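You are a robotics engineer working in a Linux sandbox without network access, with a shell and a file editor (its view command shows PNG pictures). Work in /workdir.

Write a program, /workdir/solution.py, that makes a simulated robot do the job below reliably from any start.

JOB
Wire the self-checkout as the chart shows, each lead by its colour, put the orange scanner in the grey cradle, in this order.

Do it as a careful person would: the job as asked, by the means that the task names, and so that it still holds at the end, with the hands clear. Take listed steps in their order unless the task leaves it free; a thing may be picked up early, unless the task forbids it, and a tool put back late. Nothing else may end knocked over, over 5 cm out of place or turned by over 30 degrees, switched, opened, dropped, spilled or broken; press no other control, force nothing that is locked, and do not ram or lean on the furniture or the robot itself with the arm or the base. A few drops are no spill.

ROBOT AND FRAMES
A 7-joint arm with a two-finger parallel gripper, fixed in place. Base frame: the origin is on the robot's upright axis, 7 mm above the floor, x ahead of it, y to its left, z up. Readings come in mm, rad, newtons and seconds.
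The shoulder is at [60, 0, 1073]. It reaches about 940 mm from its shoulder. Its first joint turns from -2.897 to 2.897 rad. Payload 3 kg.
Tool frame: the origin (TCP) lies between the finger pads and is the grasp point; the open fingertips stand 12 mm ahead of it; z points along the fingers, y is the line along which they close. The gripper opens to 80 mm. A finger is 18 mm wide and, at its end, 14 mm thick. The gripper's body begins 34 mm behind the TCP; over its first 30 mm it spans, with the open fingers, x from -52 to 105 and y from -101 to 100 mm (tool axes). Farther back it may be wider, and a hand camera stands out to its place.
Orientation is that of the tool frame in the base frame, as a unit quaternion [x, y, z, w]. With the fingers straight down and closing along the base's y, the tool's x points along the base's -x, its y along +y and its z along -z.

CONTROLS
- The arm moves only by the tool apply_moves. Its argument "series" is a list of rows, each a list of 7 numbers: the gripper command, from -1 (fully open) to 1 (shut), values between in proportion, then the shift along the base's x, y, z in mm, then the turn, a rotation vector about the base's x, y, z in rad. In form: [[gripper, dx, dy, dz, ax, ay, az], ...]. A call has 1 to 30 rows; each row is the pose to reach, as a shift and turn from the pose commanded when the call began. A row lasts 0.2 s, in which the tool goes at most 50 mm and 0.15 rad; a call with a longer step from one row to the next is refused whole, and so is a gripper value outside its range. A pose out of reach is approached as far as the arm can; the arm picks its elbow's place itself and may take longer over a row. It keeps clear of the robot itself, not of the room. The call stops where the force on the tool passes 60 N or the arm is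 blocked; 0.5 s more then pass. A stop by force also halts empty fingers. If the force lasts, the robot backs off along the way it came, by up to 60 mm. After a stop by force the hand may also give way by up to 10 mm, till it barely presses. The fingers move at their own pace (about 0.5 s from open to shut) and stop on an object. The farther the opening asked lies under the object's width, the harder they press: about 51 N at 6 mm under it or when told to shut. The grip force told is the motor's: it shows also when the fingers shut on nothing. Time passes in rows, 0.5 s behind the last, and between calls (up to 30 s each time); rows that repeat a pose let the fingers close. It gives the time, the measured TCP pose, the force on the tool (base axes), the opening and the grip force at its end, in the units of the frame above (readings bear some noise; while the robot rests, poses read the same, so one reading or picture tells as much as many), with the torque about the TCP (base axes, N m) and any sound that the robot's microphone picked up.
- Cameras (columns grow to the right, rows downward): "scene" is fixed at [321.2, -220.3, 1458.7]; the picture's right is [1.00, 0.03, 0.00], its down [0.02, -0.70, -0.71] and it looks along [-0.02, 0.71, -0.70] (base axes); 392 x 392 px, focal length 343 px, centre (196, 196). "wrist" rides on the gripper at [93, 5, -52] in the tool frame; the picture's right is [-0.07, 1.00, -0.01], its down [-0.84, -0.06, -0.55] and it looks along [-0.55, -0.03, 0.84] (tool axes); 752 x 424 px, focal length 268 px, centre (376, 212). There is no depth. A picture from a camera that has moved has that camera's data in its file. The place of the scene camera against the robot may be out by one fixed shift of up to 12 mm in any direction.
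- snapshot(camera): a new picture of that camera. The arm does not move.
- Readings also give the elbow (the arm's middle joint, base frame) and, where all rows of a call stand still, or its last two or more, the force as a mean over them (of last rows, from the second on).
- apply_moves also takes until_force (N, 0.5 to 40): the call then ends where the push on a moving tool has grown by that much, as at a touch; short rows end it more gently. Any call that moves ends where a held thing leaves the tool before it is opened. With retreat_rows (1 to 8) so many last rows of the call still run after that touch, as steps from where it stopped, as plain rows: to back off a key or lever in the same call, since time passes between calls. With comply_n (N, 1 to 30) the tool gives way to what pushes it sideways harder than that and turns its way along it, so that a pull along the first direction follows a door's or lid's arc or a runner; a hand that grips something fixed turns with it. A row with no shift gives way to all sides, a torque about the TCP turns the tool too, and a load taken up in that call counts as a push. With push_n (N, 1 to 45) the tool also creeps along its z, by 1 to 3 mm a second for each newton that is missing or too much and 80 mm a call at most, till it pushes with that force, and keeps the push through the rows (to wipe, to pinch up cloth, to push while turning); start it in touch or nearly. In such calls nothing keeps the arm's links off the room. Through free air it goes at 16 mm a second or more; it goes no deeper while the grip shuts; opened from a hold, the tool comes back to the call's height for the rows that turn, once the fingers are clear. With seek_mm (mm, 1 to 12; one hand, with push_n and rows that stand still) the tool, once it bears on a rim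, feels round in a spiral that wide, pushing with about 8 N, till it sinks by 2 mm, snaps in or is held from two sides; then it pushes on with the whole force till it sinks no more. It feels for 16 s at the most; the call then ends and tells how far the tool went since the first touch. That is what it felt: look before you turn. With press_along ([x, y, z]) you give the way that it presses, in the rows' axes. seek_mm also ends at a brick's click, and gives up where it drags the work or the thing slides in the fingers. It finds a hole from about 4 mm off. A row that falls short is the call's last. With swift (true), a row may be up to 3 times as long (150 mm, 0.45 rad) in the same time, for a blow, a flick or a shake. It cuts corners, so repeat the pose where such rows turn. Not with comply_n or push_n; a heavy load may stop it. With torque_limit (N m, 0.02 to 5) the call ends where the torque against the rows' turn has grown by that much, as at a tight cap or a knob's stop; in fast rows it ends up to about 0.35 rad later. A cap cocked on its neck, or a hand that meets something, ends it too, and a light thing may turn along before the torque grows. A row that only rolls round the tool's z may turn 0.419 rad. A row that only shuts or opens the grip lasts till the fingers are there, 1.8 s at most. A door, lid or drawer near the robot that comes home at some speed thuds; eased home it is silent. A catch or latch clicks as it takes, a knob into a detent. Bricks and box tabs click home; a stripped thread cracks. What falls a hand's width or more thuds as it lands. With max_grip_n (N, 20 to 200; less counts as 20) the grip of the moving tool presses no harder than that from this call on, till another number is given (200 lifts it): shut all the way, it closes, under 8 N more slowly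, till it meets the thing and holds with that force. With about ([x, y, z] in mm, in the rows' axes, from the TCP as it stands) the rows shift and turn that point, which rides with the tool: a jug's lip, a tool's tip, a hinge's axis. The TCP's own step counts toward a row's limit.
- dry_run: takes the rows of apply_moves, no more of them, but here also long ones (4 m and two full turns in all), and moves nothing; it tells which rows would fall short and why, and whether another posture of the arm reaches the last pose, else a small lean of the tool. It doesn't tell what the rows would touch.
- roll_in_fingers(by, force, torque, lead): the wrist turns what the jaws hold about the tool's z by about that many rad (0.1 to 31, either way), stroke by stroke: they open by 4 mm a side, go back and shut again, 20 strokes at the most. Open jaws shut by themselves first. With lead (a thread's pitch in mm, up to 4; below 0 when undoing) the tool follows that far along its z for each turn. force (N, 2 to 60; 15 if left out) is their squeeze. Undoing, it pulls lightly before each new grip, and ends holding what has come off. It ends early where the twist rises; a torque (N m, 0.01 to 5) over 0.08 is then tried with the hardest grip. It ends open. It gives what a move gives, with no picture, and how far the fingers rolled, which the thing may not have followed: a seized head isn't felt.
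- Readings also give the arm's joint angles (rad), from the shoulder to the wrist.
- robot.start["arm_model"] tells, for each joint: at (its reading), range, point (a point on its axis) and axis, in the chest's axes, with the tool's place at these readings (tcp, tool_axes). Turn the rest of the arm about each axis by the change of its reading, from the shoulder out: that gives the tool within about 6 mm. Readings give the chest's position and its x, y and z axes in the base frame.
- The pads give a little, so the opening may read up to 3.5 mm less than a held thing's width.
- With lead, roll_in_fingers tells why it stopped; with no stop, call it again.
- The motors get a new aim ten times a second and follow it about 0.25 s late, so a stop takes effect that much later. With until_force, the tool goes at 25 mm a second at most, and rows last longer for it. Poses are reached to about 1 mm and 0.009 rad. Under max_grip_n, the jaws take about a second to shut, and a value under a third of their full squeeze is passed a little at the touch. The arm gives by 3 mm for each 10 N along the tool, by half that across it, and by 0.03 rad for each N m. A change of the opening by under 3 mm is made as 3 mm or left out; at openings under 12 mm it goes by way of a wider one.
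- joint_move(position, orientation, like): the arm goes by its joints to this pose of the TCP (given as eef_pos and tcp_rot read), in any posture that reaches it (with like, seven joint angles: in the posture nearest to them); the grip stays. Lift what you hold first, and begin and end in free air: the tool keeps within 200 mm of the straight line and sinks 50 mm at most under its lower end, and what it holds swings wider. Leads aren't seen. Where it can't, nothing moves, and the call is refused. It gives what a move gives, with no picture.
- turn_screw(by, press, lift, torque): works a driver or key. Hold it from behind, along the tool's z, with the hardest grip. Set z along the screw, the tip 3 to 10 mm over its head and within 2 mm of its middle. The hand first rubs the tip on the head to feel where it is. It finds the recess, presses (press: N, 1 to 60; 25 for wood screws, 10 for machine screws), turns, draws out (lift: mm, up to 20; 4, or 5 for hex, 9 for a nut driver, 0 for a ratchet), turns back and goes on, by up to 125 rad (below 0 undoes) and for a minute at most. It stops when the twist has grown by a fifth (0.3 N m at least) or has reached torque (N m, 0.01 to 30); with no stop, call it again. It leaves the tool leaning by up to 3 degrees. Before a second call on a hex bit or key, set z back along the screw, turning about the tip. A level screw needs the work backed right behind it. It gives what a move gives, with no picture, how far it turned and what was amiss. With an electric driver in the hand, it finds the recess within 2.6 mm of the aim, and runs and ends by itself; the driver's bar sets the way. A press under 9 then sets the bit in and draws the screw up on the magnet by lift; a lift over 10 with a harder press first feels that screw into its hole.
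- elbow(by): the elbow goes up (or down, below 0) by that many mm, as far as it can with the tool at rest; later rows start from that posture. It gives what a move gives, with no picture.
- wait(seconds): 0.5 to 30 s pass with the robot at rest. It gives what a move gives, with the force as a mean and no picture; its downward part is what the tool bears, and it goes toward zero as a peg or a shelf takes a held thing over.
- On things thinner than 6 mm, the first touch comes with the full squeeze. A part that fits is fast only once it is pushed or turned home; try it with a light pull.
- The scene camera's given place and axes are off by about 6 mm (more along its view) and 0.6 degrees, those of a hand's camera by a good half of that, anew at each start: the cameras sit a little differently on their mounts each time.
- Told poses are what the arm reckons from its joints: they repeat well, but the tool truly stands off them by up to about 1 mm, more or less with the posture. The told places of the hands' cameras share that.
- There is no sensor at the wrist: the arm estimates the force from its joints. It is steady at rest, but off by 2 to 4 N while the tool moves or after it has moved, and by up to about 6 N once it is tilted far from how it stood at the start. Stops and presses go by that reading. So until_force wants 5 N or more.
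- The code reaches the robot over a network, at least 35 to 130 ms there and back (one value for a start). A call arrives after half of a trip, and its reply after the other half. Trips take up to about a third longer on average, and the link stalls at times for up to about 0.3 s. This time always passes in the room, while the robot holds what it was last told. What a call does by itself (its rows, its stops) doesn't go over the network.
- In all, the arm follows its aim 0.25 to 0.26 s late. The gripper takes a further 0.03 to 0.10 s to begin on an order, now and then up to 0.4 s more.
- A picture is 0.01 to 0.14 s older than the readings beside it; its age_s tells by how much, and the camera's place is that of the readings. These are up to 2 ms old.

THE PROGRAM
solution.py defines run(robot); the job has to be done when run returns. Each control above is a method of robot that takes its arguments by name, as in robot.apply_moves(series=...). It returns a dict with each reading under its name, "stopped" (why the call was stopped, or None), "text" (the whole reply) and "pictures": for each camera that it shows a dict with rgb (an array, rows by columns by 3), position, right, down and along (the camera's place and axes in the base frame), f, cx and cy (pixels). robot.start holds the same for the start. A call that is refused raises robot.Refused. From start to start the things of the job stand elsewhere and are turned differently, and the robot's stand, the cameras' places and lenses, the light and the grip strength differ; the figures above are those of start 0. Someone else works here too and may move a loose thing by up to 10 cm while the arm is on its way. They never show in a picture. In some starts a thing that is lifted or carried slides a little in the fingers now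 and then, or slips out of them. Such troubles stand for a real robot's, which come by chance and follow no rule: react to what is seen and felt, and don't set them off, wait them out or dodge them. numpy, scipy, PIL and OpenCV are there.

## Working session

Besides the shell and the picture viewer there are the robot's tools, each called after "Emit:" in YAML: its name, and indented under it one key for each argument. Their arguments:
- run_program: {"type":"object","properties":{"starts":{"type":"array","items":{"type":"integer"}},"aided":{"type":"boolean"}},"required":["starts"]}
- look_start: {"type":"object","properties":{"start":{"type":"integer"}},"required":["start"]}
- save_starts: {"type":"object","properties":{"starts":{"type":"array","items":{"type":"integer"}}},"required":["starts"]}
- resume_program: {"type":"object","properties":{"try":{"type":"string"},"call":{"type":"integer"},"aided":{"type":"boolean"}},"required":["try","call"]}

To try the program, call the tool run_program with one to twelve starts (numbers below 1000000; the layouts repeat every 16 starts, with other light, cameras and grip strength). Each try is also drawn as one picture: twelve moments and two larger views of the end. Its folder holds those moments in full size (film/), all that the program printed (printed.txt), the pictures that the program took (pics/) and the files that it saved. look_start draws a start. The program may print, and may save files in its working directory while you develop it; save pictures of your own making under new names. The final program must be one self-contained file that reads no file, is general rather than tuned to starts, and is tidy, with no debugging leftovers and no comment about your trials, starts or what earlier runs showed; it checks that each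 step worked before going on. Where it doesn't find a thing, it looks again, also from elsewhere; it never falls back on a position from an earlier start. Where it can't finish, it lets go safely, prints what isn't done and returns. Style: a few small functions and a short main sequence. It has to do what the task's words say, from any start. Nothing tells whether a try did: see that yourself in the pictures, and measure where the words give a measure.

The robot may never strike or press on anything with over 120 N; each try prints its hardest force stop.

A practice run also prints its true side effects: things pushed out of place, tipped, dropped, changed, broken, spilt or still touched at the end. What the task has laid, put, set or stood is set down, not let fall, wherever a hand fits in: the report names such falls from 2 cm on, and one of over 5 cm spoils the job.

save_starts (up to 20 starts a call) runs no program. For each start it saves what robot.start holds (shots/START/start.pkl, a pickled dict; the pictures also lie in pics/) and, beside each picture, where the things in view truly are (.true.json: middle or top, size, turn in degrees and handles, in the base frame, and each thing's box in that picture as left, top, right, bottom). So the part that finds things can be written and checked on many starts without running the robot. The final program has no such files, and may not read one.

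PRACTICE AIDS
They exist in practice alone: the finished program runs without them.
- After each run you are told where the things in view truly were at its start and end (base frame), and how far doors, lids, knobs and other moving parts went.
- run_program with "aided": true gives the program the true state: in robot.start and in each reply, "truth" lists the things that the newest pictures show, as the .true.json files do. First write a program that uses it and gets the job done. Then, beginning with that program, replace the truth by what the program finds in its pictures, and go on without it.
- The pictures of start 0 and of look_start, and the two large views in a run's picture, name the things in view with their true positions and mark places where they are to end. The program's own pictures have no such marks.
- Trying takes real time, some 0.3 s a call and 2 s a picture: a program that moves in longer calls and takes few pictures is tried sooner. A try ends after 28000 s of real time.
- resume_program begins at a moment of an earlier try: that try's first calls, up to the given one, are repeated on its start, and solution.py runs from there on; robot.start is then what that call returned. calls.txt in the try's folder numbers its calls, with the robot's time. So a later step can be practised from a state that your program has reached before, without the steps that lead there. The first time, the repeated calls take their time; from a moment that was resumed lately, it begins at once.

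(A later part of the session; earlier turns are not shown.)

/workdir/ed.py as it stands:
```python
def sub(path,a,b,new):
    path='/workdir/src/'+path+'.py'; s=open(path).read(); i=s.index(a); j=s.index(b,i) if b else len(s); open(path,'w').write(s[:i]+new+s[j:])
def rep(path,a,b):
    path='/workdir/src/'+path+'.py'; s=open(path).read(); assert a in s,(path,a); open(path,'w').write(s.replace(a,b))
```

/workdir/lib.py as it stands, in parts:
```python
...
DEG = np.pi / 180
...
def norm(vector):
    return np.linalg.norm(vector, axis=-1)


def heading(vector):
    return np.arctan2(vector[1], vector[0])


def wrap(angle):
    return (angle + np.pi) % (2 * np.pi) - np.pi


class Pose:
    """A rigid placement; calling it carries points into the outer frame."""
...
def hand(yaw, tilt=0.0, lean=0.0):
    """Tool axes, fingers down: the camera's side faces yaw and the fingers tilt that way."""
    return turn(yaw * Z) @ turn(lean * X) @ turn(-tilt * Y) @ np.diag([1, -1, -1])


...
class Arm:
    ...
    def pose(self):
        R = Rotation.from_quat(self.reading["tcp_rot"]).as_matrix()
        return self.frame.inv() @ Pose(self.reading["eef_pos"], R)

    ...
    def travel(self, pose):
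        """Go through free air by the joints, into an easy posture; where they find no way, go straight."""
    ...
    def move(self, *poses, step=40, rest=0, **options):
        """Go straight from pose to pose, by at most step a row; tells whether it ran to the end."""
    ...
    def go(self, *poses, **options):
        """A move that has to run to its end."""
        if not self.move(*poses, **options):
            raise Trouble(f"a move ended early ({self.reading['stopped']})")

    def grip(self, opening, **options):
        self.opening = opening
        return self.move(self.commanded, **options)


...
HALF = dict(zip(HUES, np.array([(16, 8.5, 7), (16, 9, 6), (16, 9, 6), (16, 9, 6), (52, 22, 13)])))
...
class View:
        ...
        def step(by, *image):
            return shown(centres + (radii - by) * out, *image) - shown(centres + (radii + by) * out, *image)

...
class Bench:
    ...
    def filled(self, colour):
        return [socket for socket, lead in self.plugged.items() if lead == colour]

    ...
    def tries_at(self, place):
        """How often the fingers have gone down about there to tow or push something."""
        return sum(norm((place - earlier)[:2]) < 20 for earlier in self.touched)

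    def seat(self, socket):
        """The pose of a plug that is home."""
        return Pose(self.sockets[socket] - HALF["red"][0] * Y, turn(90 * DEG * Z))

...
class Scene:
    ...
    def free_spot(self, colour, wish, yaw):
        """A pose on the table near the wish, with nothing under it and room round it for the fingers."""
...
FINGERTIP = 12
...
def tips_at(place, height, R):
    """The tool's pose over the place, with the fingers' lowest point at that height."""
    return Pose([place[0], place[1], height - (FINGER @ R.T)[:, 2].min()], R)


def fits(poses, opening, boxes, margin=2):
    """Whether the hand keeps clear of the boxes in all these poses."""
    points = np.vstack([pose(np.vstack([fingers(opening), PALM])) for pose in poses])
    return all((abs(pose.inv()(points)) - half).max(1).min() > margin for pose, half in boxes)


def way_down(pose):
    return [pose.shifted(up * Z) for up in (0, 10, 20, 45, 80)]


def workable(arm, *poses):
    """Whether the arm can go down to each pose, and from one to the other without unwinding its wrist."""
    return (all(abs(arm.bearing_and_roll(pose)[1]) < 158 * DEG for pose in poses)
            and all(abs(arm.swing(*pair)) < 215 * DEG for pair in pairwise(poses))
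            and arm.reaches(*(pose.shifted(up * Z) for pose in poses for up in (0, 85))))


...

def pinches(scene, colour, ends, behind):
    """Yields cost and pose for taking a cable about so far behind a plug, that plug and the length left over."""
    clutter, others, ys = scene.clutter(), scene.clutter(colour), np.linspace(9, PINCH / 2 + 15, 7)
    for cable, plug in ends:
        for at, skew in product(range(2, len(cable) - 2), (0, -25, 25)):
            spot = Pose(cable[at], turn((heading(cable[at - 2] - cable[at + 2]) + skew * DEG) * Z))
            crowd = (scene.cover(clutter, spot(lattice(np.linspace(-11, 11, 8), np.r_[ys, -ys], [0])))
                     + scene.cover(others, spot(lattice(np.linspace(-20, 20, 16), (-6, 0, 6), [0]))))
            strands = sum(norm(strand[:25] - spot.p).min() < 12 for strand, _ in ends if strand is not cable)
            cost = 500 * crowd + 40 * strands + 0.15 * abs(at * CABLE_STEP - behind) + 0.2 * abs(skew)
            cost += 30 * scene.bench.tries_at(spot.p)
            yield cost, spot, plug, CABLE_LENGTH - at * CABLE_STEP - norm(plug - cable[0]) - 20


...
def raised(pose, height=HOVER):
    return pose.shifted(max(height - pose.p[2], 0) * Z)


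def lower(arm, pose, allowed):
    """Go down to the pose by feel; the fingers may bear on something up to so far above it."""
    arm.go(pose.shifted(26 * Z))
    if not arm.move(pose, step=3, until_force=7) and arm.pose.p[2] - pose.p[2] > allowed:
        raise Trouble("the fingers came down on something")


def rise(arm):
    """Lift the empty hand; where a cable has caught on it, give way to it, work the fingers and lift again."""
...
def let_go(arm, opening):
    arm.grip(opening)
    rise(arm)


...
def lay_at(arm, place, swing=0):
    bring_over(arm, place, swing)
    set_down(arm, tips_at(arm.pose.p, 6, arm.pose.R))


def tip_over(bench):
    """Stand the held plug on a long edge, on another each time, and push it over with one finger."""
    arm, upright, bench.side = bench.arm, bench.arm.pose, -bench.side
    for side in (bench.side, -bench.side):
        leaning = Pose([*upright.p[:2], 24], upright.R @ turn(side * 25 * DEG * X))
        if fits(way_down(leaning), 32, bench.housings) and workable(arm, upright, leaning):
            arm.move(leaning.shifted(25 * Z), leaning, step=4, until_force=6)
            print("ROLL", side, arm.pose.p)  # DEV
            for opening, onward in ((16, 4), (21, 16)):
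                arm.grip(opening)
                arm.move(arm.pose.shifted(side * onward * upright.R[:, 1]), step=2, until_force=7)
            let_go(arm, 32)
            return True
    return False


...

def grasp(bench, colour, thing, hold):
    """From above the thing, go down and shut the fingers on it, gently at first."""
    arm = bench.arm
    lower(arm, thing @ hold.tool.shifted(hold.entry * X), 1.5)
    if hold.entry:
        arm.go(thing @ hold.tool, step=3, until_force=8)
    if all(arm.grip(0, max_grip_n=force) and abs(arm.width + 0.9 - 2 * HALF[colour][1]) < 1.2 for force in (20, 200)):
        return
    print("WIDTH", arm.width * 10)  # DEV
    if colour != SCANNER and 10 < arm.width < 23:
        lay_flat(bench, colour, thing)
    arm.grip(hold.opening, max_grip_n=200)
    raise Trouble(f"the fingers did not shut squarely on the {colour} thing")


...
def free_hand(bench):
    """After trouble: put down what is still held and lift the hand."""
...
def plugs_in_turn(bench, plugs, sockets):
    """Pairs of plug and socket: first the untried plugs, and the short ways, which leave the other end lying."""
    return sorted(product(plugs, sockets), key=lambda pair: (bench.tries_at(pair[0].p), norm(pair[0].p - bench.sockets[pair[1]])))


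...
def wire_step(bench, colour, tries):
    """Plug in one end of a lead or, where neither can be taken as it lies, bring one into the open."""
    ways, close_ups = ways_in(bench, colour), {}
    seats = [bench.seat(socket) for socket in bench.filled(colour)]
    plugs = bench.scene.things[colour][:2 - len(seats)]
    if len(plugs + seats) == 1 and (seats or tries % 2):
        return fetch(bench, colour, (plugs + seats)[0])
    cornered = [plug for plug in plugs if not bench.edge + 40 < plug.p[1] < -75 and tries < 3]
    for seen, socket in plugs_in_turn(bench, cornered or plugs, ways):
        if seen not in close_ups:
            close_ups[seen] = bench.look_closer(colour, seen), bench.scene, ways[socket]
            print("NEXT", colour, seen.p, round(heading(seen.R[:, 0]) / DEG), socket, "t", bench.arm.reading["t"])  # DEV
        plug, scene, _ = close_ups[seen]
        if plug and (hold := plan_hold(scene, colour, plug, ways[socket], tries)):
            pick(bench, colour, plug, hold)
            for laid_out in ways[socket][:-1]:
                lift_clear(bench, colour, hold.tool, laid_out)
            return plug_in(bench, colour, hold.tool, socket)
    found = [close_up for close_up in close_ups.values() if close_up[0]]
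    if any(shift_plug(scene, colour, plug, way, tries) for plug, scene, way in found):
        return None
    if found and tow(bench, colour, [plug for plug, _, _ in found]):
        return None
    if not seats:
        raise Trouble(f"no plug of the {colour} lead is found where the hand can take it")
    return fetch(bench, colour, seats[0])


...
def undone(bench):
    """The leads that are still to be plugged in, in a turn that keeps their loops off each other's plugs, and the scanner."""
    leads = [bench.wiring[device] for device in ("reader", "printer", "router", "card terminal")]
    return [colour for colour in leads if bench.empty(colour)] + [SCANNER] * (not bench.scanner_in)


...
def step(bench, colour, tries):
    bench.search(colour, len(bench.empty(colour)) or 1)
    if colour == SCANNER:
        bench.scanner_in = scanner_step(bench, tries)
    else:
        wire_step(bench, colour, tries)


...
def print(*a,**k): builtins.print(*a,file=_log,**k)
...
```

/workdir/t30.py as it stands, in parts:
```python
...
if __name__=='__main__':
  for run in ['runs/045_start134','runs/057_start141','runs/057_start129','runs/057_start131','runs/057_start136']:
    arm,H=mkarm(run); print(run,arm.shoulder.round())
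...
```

Emit:
resume_program:
  try: "072_start141"
  call: 238
  aided: true

```text
start 141: the program ran to its end; ended at 875 s after 55 calls; force stops 0; side effects: none; picture: runs/083_start141/film.png
truly, at the start (base frame, mm): red lead middle [495.0, 313.0, 741.0]; red plug middle [345.0, 346.0, 744.0], turned 67.0 degrees; red plug middle [367.0, 396.0, 744.0], turned 67.0 degrees; yellow lead middle [158.0, 689.0, 740.0]; yellow plug middle [285.0, 596.0, 744.0], turned -132.0 degrees; yellow plug middle [290.0, 634.0, 744.0], turned -130.0 degrees; green lead middle [150.0, 583.0, 740.0]; green plug middle [260.0, 451.0, 744.0], turned -107.0 degrees; green plug middle [243.0, 536.0, 744.0], turned -141.0 degrees; blue lead middle [570.0, 318.0, 743.0]; blue plug middle [471.0, 395.0, 745.0], turned 25.0 degrees; blue plug middle [494.0, 472.0, 745.0], turned 10.0 degrees; orange scanner middle [426.0, 494.0, 751.0], turned 112.0 degrees; grey cradle top [428.0, 752.0, 784.0], turned -49.0 degrees
truly, at the end (base frame, mm): red lead middle [495.0, 310.0, 741.0]; red plug middle [348.0, 344.0, 744.0], turned 63.0 degrees; red plug middle [366.0, 397.0, 744.0], turned 67.0 degrees; yellow lead middle [449.0, 365.0, 768.0]; yellow plug middle [519.0, 259.0, 751.0], turned 41.0 degrees; yellow plug middle [471.0, 577.0, 768.0], turned 132.0 degrees; green lead middle [88.0, 693.0, 740.0]; green plug middle [156.0, 570.0, 744.0], turned -115.0 degrees; green plug middle [177.0, 588.0, 744.0], turned -140.0 degrees; blue lead middle [569.0, 318.0, 743.0]; blue plug middle [469.0, 396.0, 745.0], turned 24.0 degrees; blue plug middle [494.0, 472.0, 745.0], turned 10.0 degrees; orange scanner middle [660.0, 33.0, 751.0], turned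 41.0 degrees; grey cradle top [428.0, 752.0, 784.0], turned -49.0 degrees; wiring chart middle [644.0, 778.0, 867.0], turned -52.0 degrees
RESULT 1 False
```

```bash
cd /workdir && r=$(ls -d runs/* | tail -1); echo $r; grep -vE "^ +(#|scene|~END)" $r/log.txt | sed 's/array//g' | cut -c1-130; sed -i "s/057_start141/045_start134/; s/C='yellow'/C='red'/; s/'in':'3'/'in':'013'/" resume.txt
```

```text
runs/083_start141
W 10.9
True
low 13 W 10.9 [ 285. -179.   35.] [(([ 286., -168.,   32.]), 153, ([55.]))]
laid 19 W 69.6 [ 285. -179.  170.] [(([ 284., -156.,   12.]), 104, ([30.]))]
W 11.4
True
low 30 W 11.4 [ 284. -159.   35.] [(([ 282., -152.,   34.]), 168, ([54.]))]
laid 36 W 70.0 [ 285. -160.  170.] [(([ 262., -135.,   12.]), 81, ([28.]))]
W 12.2
True
low 47 W 12.0 [ 265. -135.   34.] [(([ 262., -136.,   45.]), 66, ([39.]))]
laid 53 W 69.8 [ 265. -135.  170.] [(([ 252., -174.,   84.]), 54, ([46.]))]
RESULT 1 False 875.1
```

Emit:
resume_program:
  try: "045_start134"
  call: 373
  aided: true

```text
start 134: the program ran to its end; ended at 1104 s after 55 calls; force stops 0; side effects: none; picture: runs/084_start134/film.png
truly, at the start (base frame, mm): red lead middle [456.0, -209.0, 750.0]; red plug middle [443.0, -57.0, 752.0], turned -5.0 degrees; red plug middle [498.0, -62.0, 752.0], turned -6.0 degrees; yellow lead middle [466.0, 295.0, 749.0]; yellow plug middle [505.0, 133.0, 752.0], turned -132.0 degrees; yellow plug middle [553.0, 194.0, 752.0], turned -176.0 degrees; green lead middle [415.0, 137.0, 750.0]; green plug middle [403.0, -30.0, 752.0], turned 164.0 degrees; green plug middle [400.0, 13.0, 752.0], turned 172.0 degrees; blue lead middle [474.0, -290.0, 751.0]; blue plug middle [545.0, -179.0, 755.0], turned -17.0 degrees;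 blue plug middle [571.0, -162.0, 753.0], turned -26.0 degrees; orange scanner middle [585.0, -30.0, 759.0], turned -163.0 degrees; grey cradle top [691.0, 207.0, 792.0], turned -91.0 degrees
truly, at the end (base frame, mm): red lead middle [480.0, 199.0, 762.0]; red plug middle [612.0, 352.0, 776.0], turned -90.0 degrees; red plug middle [476.0, 6.0, 755.0], turned 32.0 degrees; yellow lead middle [470.0, 161.0, 761.0]; yellow plug middle [607.0, 49.0, 776.0], turned -93.0 degrees; yellow plug middle [610.0, 208.0, 776.0], turned -91.0 degrees; green lead middle [439.0, 522.0, 749.0]; green plug middle [377.0, 352.0, 752.0], turned 168.0 degrees; green plug middle [459.0, 409.0, 752.0], turned 143.0 degrees; blue lead middle [418.0, 118.0, 750.0]; blue plug middle [530.0, 266.0, 754.0], turned -45.0 degrees; blue plug middle [532.0, -62.0, 753.0], turned -152.0 degrees; grey cradle top [691.0, 207.0, 792.0], turned -91.0 degrees
RESULT 3 False
```

```bash
cd /workdir && r=$(ls -d runs/* | tail -1); echo $r; grep -vE "^ +(#|scene|~END)" $r/log.txt | sed 's/array//g' | cut -c1-130
```

```text
runs/084_start134
W 11.4
True
low 13 W 11.4 [   7. -207.   35.] [(([  18., -204.,   33.]), 156, ([56.]))]
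laid 19 W 69.5 [   6. -208.  170.] [(([   4., -176.,   10.]), 94, ([21.]))]
W 11.4
True
low 30 W 11.4 [   0. -176.   34.] [(([  10., -172.,   33.]), 158, ([55.]))]
laid 36 W 69.5 [   1. -176.  170.] [(([   8., -139.,   14.]), 112, ([36.]))]
W 11.4
True
low 47 W 11.4 [   4. -139.   34.] [(([   2., -143.,   31.]), 45, ([51.]))]
laid 53 W 70.2 [   4. -140.  170.] [(([   4., -148.,    9.]), 90, ([19.]))]
RESULT 3 False 1103.7
```

```bash
cd /workdir && python3 - <<'EOF'
from ed import *
sub('g_act','def tip_over(bench):','def grasp(','''def roll_over(arm, start, *onward):
    """Let go of a plug that lies on its side, take it by its two ends instead and roll it flat."""
    let_go(arm, 32)
    arm.grip(70)
    arm.travel(raised(start))
    lower(arm, start, 3)
    arm.grip(0)
    print("ROLL", arm.width)  # DEV
    arm.move(*onward, step=4, until_force=9)
    let_go(arm, 70)


def lay_flat(bench, colour, plug):
    """Roll a held plug off its side; one that lies askew or leaves no room for that is laid out in the open."""
    arm, yaw = bench.arm, heading(plug.R[:, 0])
    if arm.width < 2 * HALF[colour][1] - 2 and (poses := plan_roll(bench, arm.pose)):
        return roll_over(arm, *poses)
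    arm.grip(arm.width + 4, max_grip_n=200)
    arm.go(tips_at(arm.pose.p, 5, hand(heading(arm.pose.R[:, 0]))), step=4)
    arm.grip(0)
    others = [bench.seat(socket) for socket in bench.filled(colour)] + bench.overview.things[colour]
    x = max(others, key=lambda other: norm(other.p - plug.p)).p[0]
    swing, far = wrap(heading([-np.sign(x), -2]) - yaw), np.clip(x - 400 * np.sign(x), -340, 340)
    return lay_at(arm, bench.overview.free_spot(colour, [far, -170], yaw + swing).p, swing)


''')
rep('f_plan','def pinches(','''def plan_roll(bench, plug):
    """Poses that roll a plug over by the fingertips' edge, above its cable and the other way each time; or None."""
    bench.side = -bench.side
    for first, side in product((52, 42), (bench.side, -bench.side)):
        poses = [Pose([*plug.p[:2], height], hand(heading(side * plug.R[:, 1]), tilt * DEG)) @ Pose([9, 0, -FINGERTIP])
                 for tilt, height in ((first, 12), (10, 20), (-28, 9.5))]
        if fits(way_down(poses[0]) + poses, 70, bench.housings) and workable(bench.arm, *poses):
            return poses
    return None


def pinches(''')
EOF
./mk; cat > resume.txt <<'EOF'
dict(run='045_start134',code='''
arm.grip(32,max_grip_n=200); rise(arm)
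for k in range(5):
    try: step(b,'red',k+4) if 'red' in undone(b) else 0
    except Trouble as t: print('Trying again:',t); free_hand(b)
''',**{'in':'013'})
EOF
```

```text
(no output)
```

Emit:
resume_program:
  try: "045_start134"
  call: 373
  aided: true

```text
start 134: the program ran to its end; ended at 948 s after 116 calls; force stops 0; side effects: none; picture: runs/085_start134/film.png
truly, at the start (base frame, mm): red lead middle [456.0, -209.0, 750.0]; red plug middle [443.0, -57.0, 752.0], turned -5.0 degrees; red plug middle [498.0, -62.0, 752.0], turned -6.0 degrees; yellow lead middle [466.0, 295.0, 749.0]; yellow plug middle [505.0, 133.0, 752.0], turned -132.0 degrees; yellow plug middle [553.0, 194.0, 752.0], turned -176.0 degrees; green lead middle [415.0, 137.0, 750.0]; green plug middle [403.0, -30.0, 752.0], turned 164.0 degrees; green plug middle [400.0, 13.0, 752.0], turned 172.0 degrees; blue lead middle [474.0, -290.0, 751.0]; blue plug middle [545.0, -179.0, 755.0], turned -17.0 degrees; blue plug middle [571.0, -162.0, 753.0], turned -26.0 degrees; orange scanner middle [585.0, -30.0, 759.0], turned -163.0 degrees; grey cradle top [691.0, 207.0, 792.0], turned -91.0 degrees
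truly, at the end (base frame, mm): red lead middle [488.0, 178.0, 759.0]; red plug middle [612.0, 352.0, 776.0], turned -89.0 degrees; red plug middle [423.0, -23.0, 755.0], turned 177.0 degrees; yellow lead middle [469.0, 158.0, 760.0]; yellow plug middle [607.0, 49.0, 776.0], turned -93.0 degrees; yellow plug middle [610.0, 208.0, 776.0], turned -90.0 degrees; green lead middle [439.0, 522.0, 749.0]; green plug middle [377.0, 352.0, 752.0], turned 168.0 degrees; green plug middle [459.0, 409.0, 752.0], turned 143.0 degrees; blue lead middle [426.0, 110.0, 750.0]; blue plug middle [536.0, 267.0, 754.0], turned -27.0 degrees; blue plug middle [532.0, -63.0, 753.0], turned -151.0 degrees; grey cradle top [691.0, 207.0, 792.0], turned -91.0 degrees
RESULT 3 False
```

```bash
cd /workdir && r=$(ls -d runs/* | tail -1); ./sm $r; grep -E "~(hover|END port 1)" $r/log.txt
```

```text
085_start134 #6 red [11 -207] 13 port 1 | H 0 -3 1 30 0 B10 | WIDTH 117 | SETDOWN [0 0 -1] | !#21 fingers did not shut squarely on red thing | #28 red [57 -167] 11 port 1 | H 0 -3 1 30 0 B10 | WIDTH 117 | SETDOWN [0 0 -2] | !#43 fingers did not shut squarely on red thing | #50 red [36 -188] -7 port 1 | H 0 -3 1 30 0 B10 | WIDTH 117 | SETDOWN [0 0 -1] | !#65 fingers did not shut squarely on red thing | #72 red [46 -156] 6 port 1 | H 0 -3 1 30 0 A10 | WIDTH 117 | SETDOWN [-1 0 -1] | !#87 fingers did not shut squarely on red thing | #94 red [58 -213] -29 port 1 | H 0 -3 1 30 0 B10 | WIDTH 117 | ROLL 40 | !#111 fingers did not shut squarely on red thing | RESULT 3 False 948
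  ~hover red at [15.6, -206.4, 6.0] pitch 0.0 score 0.61 true-off [-5.5, -1.4, 2.8] dyaw -113 tilt 90 h 18
  ~hover red at [61.1, -167.2, 6.0] pitch 0.0 score 0.61 true-off [-4.5, -0.2, 2.8] dyaw -18 tilt 90 h 18
  ~hover red at [40.6, -189.7, 6.0] pitch 0.0 score 0.62 true-off [-4.7, -0.2, 2.8] dyaw -1 tilt 90 h 18
  ~hover red at [42.9, -157.9, 6.0] pitch 0.0 score 0.61 true-off [2.8, -0.6, 2.8] dyaw 1 tilt 90 h 18
  ~hover red at [61.4, -217.1, 6.0] pitch 0.0 score 0.61 true-off [-5.7, -0.0, 2.8] dyaw -116 tilt 90 h 18
  ~END port 1 red at [-79.9, -15.9, 30.0] pitch 0.0 score 0.00 true-off [-184.5, -114.0, -21.2] dyaw -92 tilt 90 h 18
```

```bash
cd /workdir && rm resume.txt && python3 - <<'EOF'
from ed import *
rep('g_act','''    return lay_at(arm, bench.overview.free_spot(colour, [far, -170], yaw + swing).p, swing)''','''    bench.touched.append(bench.overview.free_spot(colour, [far, -170], yaw + swing).p)
    return lay_at(arm, bench.touched[-1], swing)''')
rep('g_act','''    for seen, socket in plugs_in_turn(bench, cornered or plugs, ways):''','''    untried = [plug for plug in plugs if not bench.tries_at(plug.p) and tries % 2]
    for seen, socket in plugs_in_turn(bench, cornered or untried or plugs, ways):''')
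EOF
./mk; cp -r src src_v5
```

```text
(no output)
```

Emit:
run_program:
  starts: [129,141,131,134,137,130,140,144]
  aided: true

```text
start 129: the program ran to its end; ended at 822 s after 438 calls; force stops 0; side effects: none; picture: runs/086_start129/film.png
truly, at the start (base frame, mm): red lead middle [572.0, 84.0, 743.0]; red plug middle [457.0, 189.0, 745.0], turned 30.0 degrees; red plug middle [505.0, 216.0, 745.0], turned 31.0 degrees; yellow lead middle [232.0, 486.0, 744.0]; yellow plug middle [377.0, 410.0, 745.0], turned -94.0 degrees; yellow plug middle [378.0, 492.0, 745.0], turned -103.0 degrees; green lead middle [166.0, 466.0, 745.0]; green plug middle [209.0, 305.0, 745.0], turned -164.0 degrees; green plug middle [216.0, 360.0, 747.0], turned 168.0 degrees; blue lead middle [502.0, 152.0, 742.0]; blue plug middle [358.0, 210.0, 746.0], turned 58.0 degrees; blue plug middle [387.0, 256.0, 746.0], turned 58.0 degrees; orange scanner middle [542.0, 300.0, 752.0], turned 29.0 degrees; grey cradle top [415.0, 578.0, 785.0], turned -44.0 degrees
truly, at the end (base frame, mm): red lead middle [310.0, 471.0, 755.0]; red plug middle [445.0, 436.0, 768.0], turned -44.0 degrees; red plug middle [254.0, 620.0, 769.0], turned -44.0 degrees; yellow lead middle [323.0, 368.0, 752.0]; yellow plug middle [474.0, 409.0, 769.0], turned 135.0 degrees; yellow plug middle [359.0, 520.0, 769.0], turned 137.0 degrees; green lead middle [500.0, 189.0, 749.0]; green plug middle [647.0, 242.0, 769.0], turned -44.0 degrees; green plug middle [532.0, 353.0, 768.0], turned -44.0 degrees; blue lead middle [658.0, 165.0, 751.0]; blue plug middle [753.0, 144.0, 769.0], turned -44.0 degrees; blue plug middle [562.0, 327.0, 769.0], turned -44.0 degrees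; orange scanner middle [416.0, 580.0, 798.0], turned 137.0 degrees; grey cradle top [415.0, 578.0, 785.0], turned -44.0 degrees
RESULT 8 True

start 141: the program ran to its end; ended at 833 s after 406 calls; force stops 0; side effects: none; picture: runs/086_start141/film.png
truly, at the start (base frame, mm): red lead middle [495.0, 313.0, 741.0]; red plug middle [345.0, 346.0, 744.0], turned 67.0 degrees; red plug middle [367.0, 396.0, 744.0], turned 67.0 degrees; yellow lead middle [158.0, 689.0, 740.0]; yellow plug middle [285.0, 596.0, 744.0], turned -132.0 degrees; yellow plug middle [290.0, 634.0, 744.0], turned -130.0 degrees; green lead middle [150.0, 583.0, 740.0]; green plug middle [260.0, 451.0, 744.0], turned -107.0 degrees; green plug middle [243.0, 536.0, 744.0], turned -141.0 degrees; blue lead middle [570.0, 318.0, 743.0]; blue plug middle [471.0, 395.0, 745.0], turned 25.0 degrees; blue plug middle [494.0, 472.0, 745.0], turned 10.0 degrees; orange scanner middle [426.0, 494.0, 751.0], turned 112.0 degrees; grey cradle top [428.0, 752.0, 784.0], turned -49.0 degrees
truly, at the end (base frame, mm): red lead middle [292.0, 639.0, 765.0]; red plug middle [445.0, 608.0, 768.0], turned 131.0 degrees; red plug middle [271.0, 808.0, 768.0], turned -49.0 degrees; yellow lead middle [314.0, 553.0, 750.0]; yellow plug middle [366.0, 698.0, 768.0], turned -48.0 degrees; yellow plug middle [470.0, 578.0, 768.0], turned -50.0 degrees; green lead middle [492.0, 413.0, 779.0]; green plug middle [523.0, 517.0, 768.0], turned 130.0 degrees; green plug middle [628.0, 396.0, 769.0], turned -49.0 degrees; blue lead middle [530.0, 306.0, 753.0]; blue plug middle [724.0, 288.0, 768.0], turned 130.0 degrees; blue plug middle [551.0, 488.0, 768.0], turned 131.0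 degrees; orange scanner middle [428.0, 751.0, 797.0], turned 131.0 degrees; grey cradle top [428.0, 752.0, 784.0], turned -49.0 degrees; wiring chart middle [644.0, 778.0, 867.0], turned -52.0 degrees
RESULT 8 True

start 131: the program ran to its end; ended at 796 s after 386 calls; force stops 0; side effects: none; picture: runs/086_start131/film.png
truly, at the start (base frame, mm): red lead middle [575.0, 148.0, 747.0]; red plug middle [463.0, 203.0, 748.0], turned 82.0 degrees; red plug middle [471.0, 279.0, 748.0], turned 32.0 degrees; yellow lead middle [399.0, 634.0, 744.0]; yellow plug middle [370.0, 497.0, 748.0], turned 140.0 degrees; yellow plug middle [464.0, 496.0, 748.0], turned -173.0 degrees; green lead middle [226.0, 479.0, 744.0]; green plug middle [322.0, 368.0, 748.0], turned -114.0 degrees; green plug middle [357.0, 405.0, 748.0], turned -114.0 degrees; blue lead middle [665.0, 154.0, 746.0]; blue plug middle [584.0, 265.0, 749.0], turned -31.0 degrees; blue plug middle [640.0, 304.0, 749.0], turned 48.0 degrees; orange scanner middle [511.0, 361.0, 755.0], turned 128.0 degrees; grey cradle top [534.0, 649.0, 788.0], turned -51.0 degrees
truly, at the end (base frame, mm): red lead middle [354.0, 526.0, 754.0]; red plug middle [379.0, 710.0, 772.0], turned -47.0 degrees; red plug middle [545.0, 505.0, 772.0], turned -52.0 degrees; yellow lead middle [417.0, 452.0, 755.0]; yellow plug middle [470.0, 598.0, 771.0], turned -51.0 degrees; yellow plug middle [569.0, 474.0, 772.0], turned -53.0 degrees; green lead middle [621.0, 307.0, 755.0]; green plug middle [619.0, 410.0, 772.0], turned -51.0 degrees; green plug middle [720.0, 285.0, 771.0], turned -50.0 degrees; blue lead middle [626.0, 191.0, 752.0]; blue plug middle [646.0, 381.0, 771.0], turned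 -52.0 degrees; blue plug middle [811.0, 174.0, 771.0], turned -52.0 degrees; orange scanner middle [535.0, 648.0, 801.0], turned 129.0 degrees; grey cradle top [534.0, 649.0, 788.0], turned -51.0 degrees
RESULT 8 True

start 134: the program ran to its end; ended at 1019 s after 499 calls; force stops 0; side effects: none; picture: runs/086_start134/film.png
truly, at the start (base frame, mm): red lead middle [456.0, -209.0, 750.0]; red plug middle [443.0, -57.0, 752.0], turned -5.0 degrees; red plug middle [498.0, -62.0, 752.0], turned -6.0 degrees; yellow lead middle [466.0, 295.0, 749.0]; yellow plug middle [505.0, 133.0, 752.0], turned -132.0 degrees; yellow plug middle [553.0, 194.0, 752.0], turned -176.0 degrees; green lead middle [415.0, 137.0, 750.0]; green plug middle [403.0, -30.0, 752.0], turned 164.0 degrees; green plug middle [400.0, 13.0, 752.0], turned 172.0 degrees; blue lead middle [474.0, -290.0, 751.0]; blue plug middle [545.0, -179.0, 755.0], turned -17.0 degrees; blue plug middle [571.0, -162.0, 753.0], turned -26.0 degrees; orange scanner middle [585.0, -30.0, 759.0], turned -163.0 degrees; grey cradle top [691.0, 207.0, 792.0], turned -91.0 degrees
truly, at the end (base frame, mm): red lead middle [538.0, 209.0, 762.0]; red plug middle [608.0, 87.0, 775.0], turned -90.0 degrees; red plug middle [611.0, 353.0, 776.0], turned -91.0 degrees; yellow lead middle [464.0, 137.0, 757.0]; yellow plug middle [608.0, 48.0, 776.0], turned -91.0 degrees; yellow plug middle [610.0, 208.0, 775.0], turned -91.0 degrees; green lead middle [470.0, -134.0, 768.0]; green plug middle [605.0, -193.0, 776.0], turned -91.0 degrees; green plug middle [607.0, -33.0, 775.0], turned 90.0 degrees; blue lead middle [497.0, -205.0, 757.0]; blue plug middle [605.0, -337.0,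 776.0], turned -91.0 degrees; blue plug middle [609.0, -72.0, 776.0], turned -90.0 degrees; orange scanner middle [691.0, 208.0, 805.0], turned -90.0 degrees; grey cradle top [691.0, 207.0, 792.0], turned -91.0 degrees
RESULT 8 True

start 137: the program ran to its end; ended at 850 s after 405 calls; force stops 0; side effects: none; picture: runs/086_start137/film.png
truly, at the start (base frame, mm): red lead middle [375.0, 205.0, 745.0]; red plug middle [246.0, 282.0, 748.0], turned 33.0 degrees; red plug middle [290.0, 336.0, 748.0], turned 47.0 degrees; yellow lead middle [111.0, 583.0, 746.0]; yellow plug middle [203.0, 423.0, 748.0], turned -142.0 degrees; yellow plug middle [233.0, 564.0, 748.0], turned -171.0 degrees; green lead middle [146.0, 508.0, 745.0]; green plug middle [272.0, 449.0, 748.0], turned -144.0 degrees; green plug middle [279.0, 482.0, 748.0], turned -131.0 degrees; blue lead middle [392.0, 270.0, 745.0]; blue plug middle [251.0, 336.0, 749.0], turned 55.0 degrees; blue plug middle [283.0, 381.0, 749.0], turned 55.0 degrees; orange scanner middle [325.0, 522.0, 755.0], turned -130.0 degrees; grey cradle top [305.0, 691.0, 788.0], turned -43.0 degrees
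truly, at the end (base frame, mm): red lead middle [145.0, 544.0, 753.0]; red plug middle [144.0, 730.0, 772.0], turned -42.0 degrees; red plug middle [336.0, 548.0, 772.0], turned -44.0 degrees; yellow lead middle [225.0, 474.0, 755.0]; yellow plug middle [249.0, 631.0, 772.0], turned -42.0 degrees; yellow plug middle [365.0, 522.0, 772.0], turned -44.0 degrees; green lead middle [471.0, 352.0, 752.0]; green plug middle [424.0, 467.0, 772.0], turned -43.0 degrees; green plug middle [540.0, 356.0, 772.0], turned -43.0 degrees; blue lead middle [552.0, 278.0, 754.0]; blue plug middle [647.0, 259.0, 772.0], turned -43.0 degrees; blue plug middle [454.0, 440.0, 772.0], turned -42.0 degrees; orange scanner middle [307.0, 690.0, 801.0], turned -43.0 degrees; grey cradle top [305.0, 691.0, 788.0], turned -43.0 degrees
RESULT 8 True

start 130: the program ran to its end; ended at 845 s after 409 calls; force stops 0; side effects: none; picture: runs/086_start130/film.png
truly, at the start (base frame, mm): red lead middle [595.0, 132.0, 743.0]; red plug middle [477.0, 138.0, 747.0], turned 96.0 degrees; red plug middle [449.0, 231.0, 747.0], turned 54.0 degrees; yellow lead middle [240.0, 551.0, 743.0]; yellow plug middle [340.0, 425.0, 747.0], turned -137.0 degrees; yellow plug middle [332.0, 455.0, 747.0], turned -119.0 degrees; green lead middle [245.0, 370.0, 744.0]; green plug middle [352.0, 243.0, 747.0], turned -164.0 degrees; green plug middle [311.0, 270.0, 747.0], turned -133.0 degrees; blue lead middle [613.0, 162.0, 745.0]; blue plug middle [518.0, 213.0, 748.0], turned 8.0 degrees; blue plug middle [508.0, 307.0, 748.0], turned 46.0 degrees; orange scanner middle [427.0, 347.0, 754.0], turned -10.0 degrees; grey cradle top [393.0, 634.0, 787.0], turned -40.0 degrees
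truly, at the end (base frame, mm): red lead middle [288.0, 523.0, 758.0]; red plug middle [433.0, 494.0, 771.0], turned -38.0 degrees; red plug middle [228.0, 664.0, 770.0], turned -40.0 degrees; yellow lead middle [296.0, 419.0, 759.0]; yellow plug middle [462.0, 470.0, 771.0], turned -44.0 degrees; yellow plug middle [341.0, 570.0, 770.0], turned -37.0 degrees; green lead middle [510.0, 248.0, 751.0]; green plug middle [649.0, 316.0, 771.0], turned -40.0 degrees; green plug middle [525.0, 418.0, 771.0], turned -40.0 degrees; blue lead middle [673.0, 225.0, 772.0]; blue plug middle [558.0, 393.0, 771.0], turned 143.0 degrees; blue plug middle [761.0, 225.0, 771.0], turned 140.0 degrees; orange scanner middle [395.0, 634.0, 800.0], turned 140.0 degrees; grey cradle top [393.0, 634.0, 787.0], turned -40.0 degrees; wiring chart middle [693.0, 653.0, 865.0], turned -36.0 degrees
RESULT 8 True

start 140: the program ran to its end; ended at 772 s after 367 calls; force stops 0; side effects: none; picture: runs/086_start140/film.png
truly, at the start (base frame, mm): red lead middle [555.0, 191.0, 740.0]; red plug middle [433.0, 230.0, 743.0], turned 50.0 degrees; red plug middle [420.0, 298.0, 743.0], turned 56.0 degrees; yellow lead middle [245.0, 682.0, 740.0]; yellow plug middle [276.0, 527.0, 743.0], turned -139.0 degrees; yellow plug middle [366.0, 586.0, 743.0], turned -173.0 degrees; green lead middle [98.0, 559.0, 740.0]; green plug middle [194.0, 426.0, 743.0], turned -144.0 degrees; green plug middle [231.0, 510.0, 743.0], turned -150.0 degrees; blue lead middle [629.0, 270.0, 740.0]; blue plug middle [522.0, 363.0, 744.0], turned 12.0 degrees; blue plug middle [571.0, 428.0, 744.0], turned 32.0 degrees; orange scanner middle [335.0, 384.0, 750.0], turned 85.0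 degrees; grey cradle top [370.0, 732.0, 783.0], turned -43.0 degrees
truly, at the end (base frame, mm): red lead middle [263.0, 621.0, 753.0]; red plug middle [401.0, 590.0, 767.0], turned -43.0 degrees; red plug middle [209.0, 773.0, 767.0], turned -44.0 degrees; yellow lead middle [274.0, 511.0, 748.0]; yellow plug middle [430.0, 563.0, 767.0], turned -44.0 degrees; yellow plug middle [314.0, 673.0, 767.0], turned -43.0 degrees; green lead middle [518.0, 390.0, 751.0]; green plug middle [488.0, 508.0, 767.0], turned -43.0 degrees; green plug middle [604.0, 396.0, 768.0], turned -42.0 degrees; blue lead middle [534.0, 307.0, 751.0]; blue plug middle [519.0, 482.0, 767.0], turned 138.0 degrees; blue plug middle [711.0, 300.0, 767.0], turned 136.0 degrees; orange scanner middle [371.0, 733.0, 796.0], turned 137.0 degrees; grey cradle top [370.0, 732.0, 783.0], turned -43.0 degrees
RESULT 8 True

start 144: the program ran to its end; ended at 792 s after 389 calls; force stops 0; side effects: none; picture: runs/086_start144/film.png
truly, at the start (base frame, mm): red lead middle [428.0, 97.0, 733.0]; red plug middle [331.0, 230.0, 739.0], turned 34.0 degrees; red plug middle [414.0, 240.0, 739.0], turned 16.0 degrees; yellow lead middle [85.0, 654.0, 736.0]; yellow plug middle [196.0, 591.0, 739.0], turned -145.0 degrees; yellow plug middle [243.0, 604.0, 739.0], turned -112.0 degrees; green lead middle [200.0, 607.0, 737.0]; green plug middle [288.0, 484.0, 739.0], turned -132.0 degrees; green plug middle [325.0, 525.0, 739.0], turned -132.0 degrees; blue lead middle [591.0, 294.0, 736.0]; blue plug middle [450.0, 342.0, 740.0], turned 77.0 degrees; blue plug middle [470.0, 389.0, 740.0], turned 81.0 degrees; orange scanner middle [365.0, 386.0, 746.0], turned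 -47.0 degrees; grey cradle top [360.0, 698.0, 779.0], turned -47.0 degrees
truly, at the end (base frame, mm): red lead middle [192.0, 561.0, 743.0]; red plug middle [202.0, 748.0, 763.0], turned -46.0 degrees; red plug middle [383.0, 555.0, 763.0], turned -47.0 degrees; yellow lead middle [263.0, 488.0, 745.0]; yellow plug middle [301.0, 642.0, 763.0], turned -46.0 degrees; yellow plug middle [410.0, 526.0, 763.0], turned -48.0 degrees; green lead middle [495.0, 373.0, 747.0]; green plug middle [465.0, 467.0, 763.0], turned -47.0 degrees; green plug middle [575.0, 349.0, 764.0], turned -45.0 degrees; blue lead middle [501.0, 263.0, 745.0]; blue plug middle [675.0, 246.0, 763.0], turned -48.0 degrees; blue plug middle [494.0, 438.0, 763.0], turned -45.0 degrees; orange scanner middle [362.0, 697.0, 792.0], turned -47.0 degrees; grey cradle top [360.0, 698.0, 779.0], turned -47.0 degrees
RESULT 8 True
```

```bash
cd /workdir && ./st runs/086*
```

```text
129: S oDg Dy y+ y+ rL + r- R+ b- R+ b+ gsh gL + g- R+ o=8 True
130: o!(measured one) Dg Dy Dy y+ y+ rL + r+ b+ b+ gL !(tool got)) gL !(tool got)) gL + g+ o=8 True
131: oDg U y+ Dy !(cable alone) U Dy U Dy y+ rL + r+ Db b+ b+ gL + g+ o=8 True
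134: S S oDg Dy Dy y+ y+ rL - R+ r- R+ bW14 !(blue thing) b- R+ b- R+ gL + g- R+ o=8 True
137: S S oDg U y+ Dy y+ rL + r+ b+ b+ Dg U gL + g+ o=8 True
140: oDg Dy y+ y+ rL + r+ Db b+ b+ gL + g+ o=8 True
141: oDg !(cable alone) Dg !(cable alone) Dg U ysh y+ y+ rL <#187 thud> + r+ Db b+ b+ gL + g+ o=8 True
144: oDg y+ y+ rL + r+ Db b+ !(its way) b+ gL - R+ g+ o=8 True
```

```bash
cd /workdir && for r in 130 144; do grep -B4 -A3 "^Trying" runs/086_start$r/log.txt | grep -v "~\|scene" | sed 's/ r= / /; s/t=[0-9.]* ([0-9.]*) //' | cut -c1-260; echo; done; ./seg 86_141 185 188 200
```

```text
   #48 apply p=[5.3, -124.2, 25.4] F=[0.6, 0.5, 0.1] w=44.0/18.4 {'max_grip_n': 20} 1
   #49 apply p=[5.3, -124.2, 25.4] F=[-0.0, -0.3, 0.9] w=43.7/36.6 {'max_grip_n': 200} 1
   #50 apply p=[5.8, -124.6, 60.1] F=[1.9, 0.2, -4.5] w=43.7/36.4 {} 3
   #51 apply p=[484.5, -230.9, 67.4] F=[0.7, -0.2, 0.0] w=0.0/28.0 {'until_force': 24} 28 stopped in row 28: the held thing left the tool; the commanded pose is now the measured one
Trying again: the carrying was stopped in row 28: the held thing left the tool; the commanded pose is now the measured one
   #52 apply p=[484.5, -231.0, 67.3] F=[0.3, -0.2, 0.1] w=0.0/27.6 {} 1
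   #53 apply p=[484.5, -230.8, 170.1] F=[0.6, -0.1, -1.3] w=0.0/28.3 {'until_force': 10} 6
   #54 snap wrist 
--
   #291 apply p=[-219.9, -218.7, 18.6] F=[1.3, -0.5, 0.9] w=17.0/37.1 {'max_grip_n': 200} 1
   #292 apply p=[-219.8, -219.1, 53.8] F=[1.1, -0.9, -1.0] w=17.0/36.4 {} 3
LIFT [-306.02 -171.    593.08] [  -8.   -171.    593.08] 6.142301399672759 [ 45.06 -50.21]
   #293 apply p=[-236.4, -205.7, 171.7] F=[5.1, 5.9, -5.7] w=17.0/37.3 {'until_force': 12} 28 stopped in row 7: the force on the tool changed by as much as was asked; the commanded pose now lies on the row's line, as far along as the tool got
Trying again: a move ended early (stopped in row 7: the force on the tool changed by as much as was asked; the commanded pose now lies on the row's line, as far along as the tool got)
   #294 apply p=[-194.5, -170.5, 173.1] F=[0.3, -0.3, 0.1] w=17.0/36.8 {'until_force': 10} 7
   #295 apply p=[-194.6, -170.4, 36.4] F=[0.1, -0.3, -0.9] w=17.0/36.8 {'until_force': 9} 28
   #296 apply p=[-195.0, -170.4, 19.2] F=[1.6, 0.8, 0.5] w=17.0/36.8 {'until_force': 6} 13 stopped in row 11: the force on the tool changed by as much as was asked; the commanded pose now lies on the row's line, as far along as the tool got
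--
   #310 apply p=[-192.5, -168.4, 15.0] F=[0.2, -0.1, 1.5] w=17.0/37.0 {'max_grip_n': 200} 1
   #311 apply p=[-192.4, -168.5, 50.2] F=[0.9, 0.1, -1.2] w=17.0/36.9 {} 3
LIFT [-296.42 -171.    589.58] [  -8.   -171.    589.58] -17.279557635295753 [ 45.06 -50.21]
   #312 apply p=[-223.2, -167.4, 213.5] F=[1.3, 3.3, -3.5] w=17.0/37.0 {'until_force': 12} 28 stopped in row 10: the force on the tool changed by as much as was asked; the commanded pose now lies on the row's line, as far along as the tool got
Trying again: a move ended early (stopped in row 10: the force on the tool changed by as much as was asked; the commanded pose now lies on the row's line, as far along as the tool got)
   #313 apply p=[-75.5, -215.5, 213.5] F=[-1.6, 3.8, -2.9] w=17.0/37.1 {'until_force': 10} 17
   #314 apply p=[-75.9, -215.0, 65.9] F=[0.3, -0.1, 0.4] w=17.0/37.1 {'until_force': 9} 30
   #315 apply p=[-75.5, -215.5, 36.3] F=[-0.3, 0.0, 0.2] w=17.0/36.9 {'until_force': 9} 6

   #249 apply p=[80.5, -18.0, 39.6] F=[-0.6, 0.5, 1.6] w=22.0/0.0 {} 1
   #250 apply p=[80.8, -18.6, 170.0] F=[-1.5, 1.2, 0.1] w=22.0/0.0 {'until_force': 10} 7
   REFUSED joint_move it found no way there; nothing moved {'position': [344.9679633465575, 402.3557016179502, 988.4620711742302], 'like': [0.9385034496741084, 0.07797845706757567, -0.0001538364541499534, 2.153747024060398, 0.051652879325979235, 1.167897661612
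   #251 apply p=[39.2, -91.6, 216.4] F=[0.2, 0.5, 1.5] w=22.0/0.0 {} 9 out of reach, approached as far as the arm can: row 4 (row 4: joint 5, 6 at its end (1 is at the shoulder); short by 5.0 mm and 0.052 rad)
Trying again: the arm was stopped on its way
   #252 apply p=[39.2, -91.4, 216.2] F=[0.5, 0.1, 1.3] w=22.0/0.0 {} 1
   #253 apply p=[39.4, -92.3, 222.3] F=[-1.0, 1.4, 0.0] w=22.0/0.0 {'until_force': 10} 2 out of reach, approached as far as the arm can: row 1 (row 1: joint 5, 6 at its end (1 is at the shoulder); short by 9.0 mm and 0.017 rad)
   #254 snap wrist 

#185 p=[35.3 -210.6 51.2] F=[2.8 -0.6 -0.2] w=16.9/56.3 3
LIFT [ 117.88 -156.    590.39] [  -2.   -156.    590.39] -25.899430340538906 [ 54.14 -31.72]
#186 p=[118.2 -156.0 590.4] F=[0.7 -2.4 0.5] w=16.9/56.6 {uf12} 28
#187 p=[-1.9 -156.0 590.5] F=[1.2 -0.9 0.3] w=16.9/56.6 18 heard: thud
#188 p=[-229.8 -156.0 314.6] F=[1.1 -2.5 0.3] w=16.9/56.9 30
```

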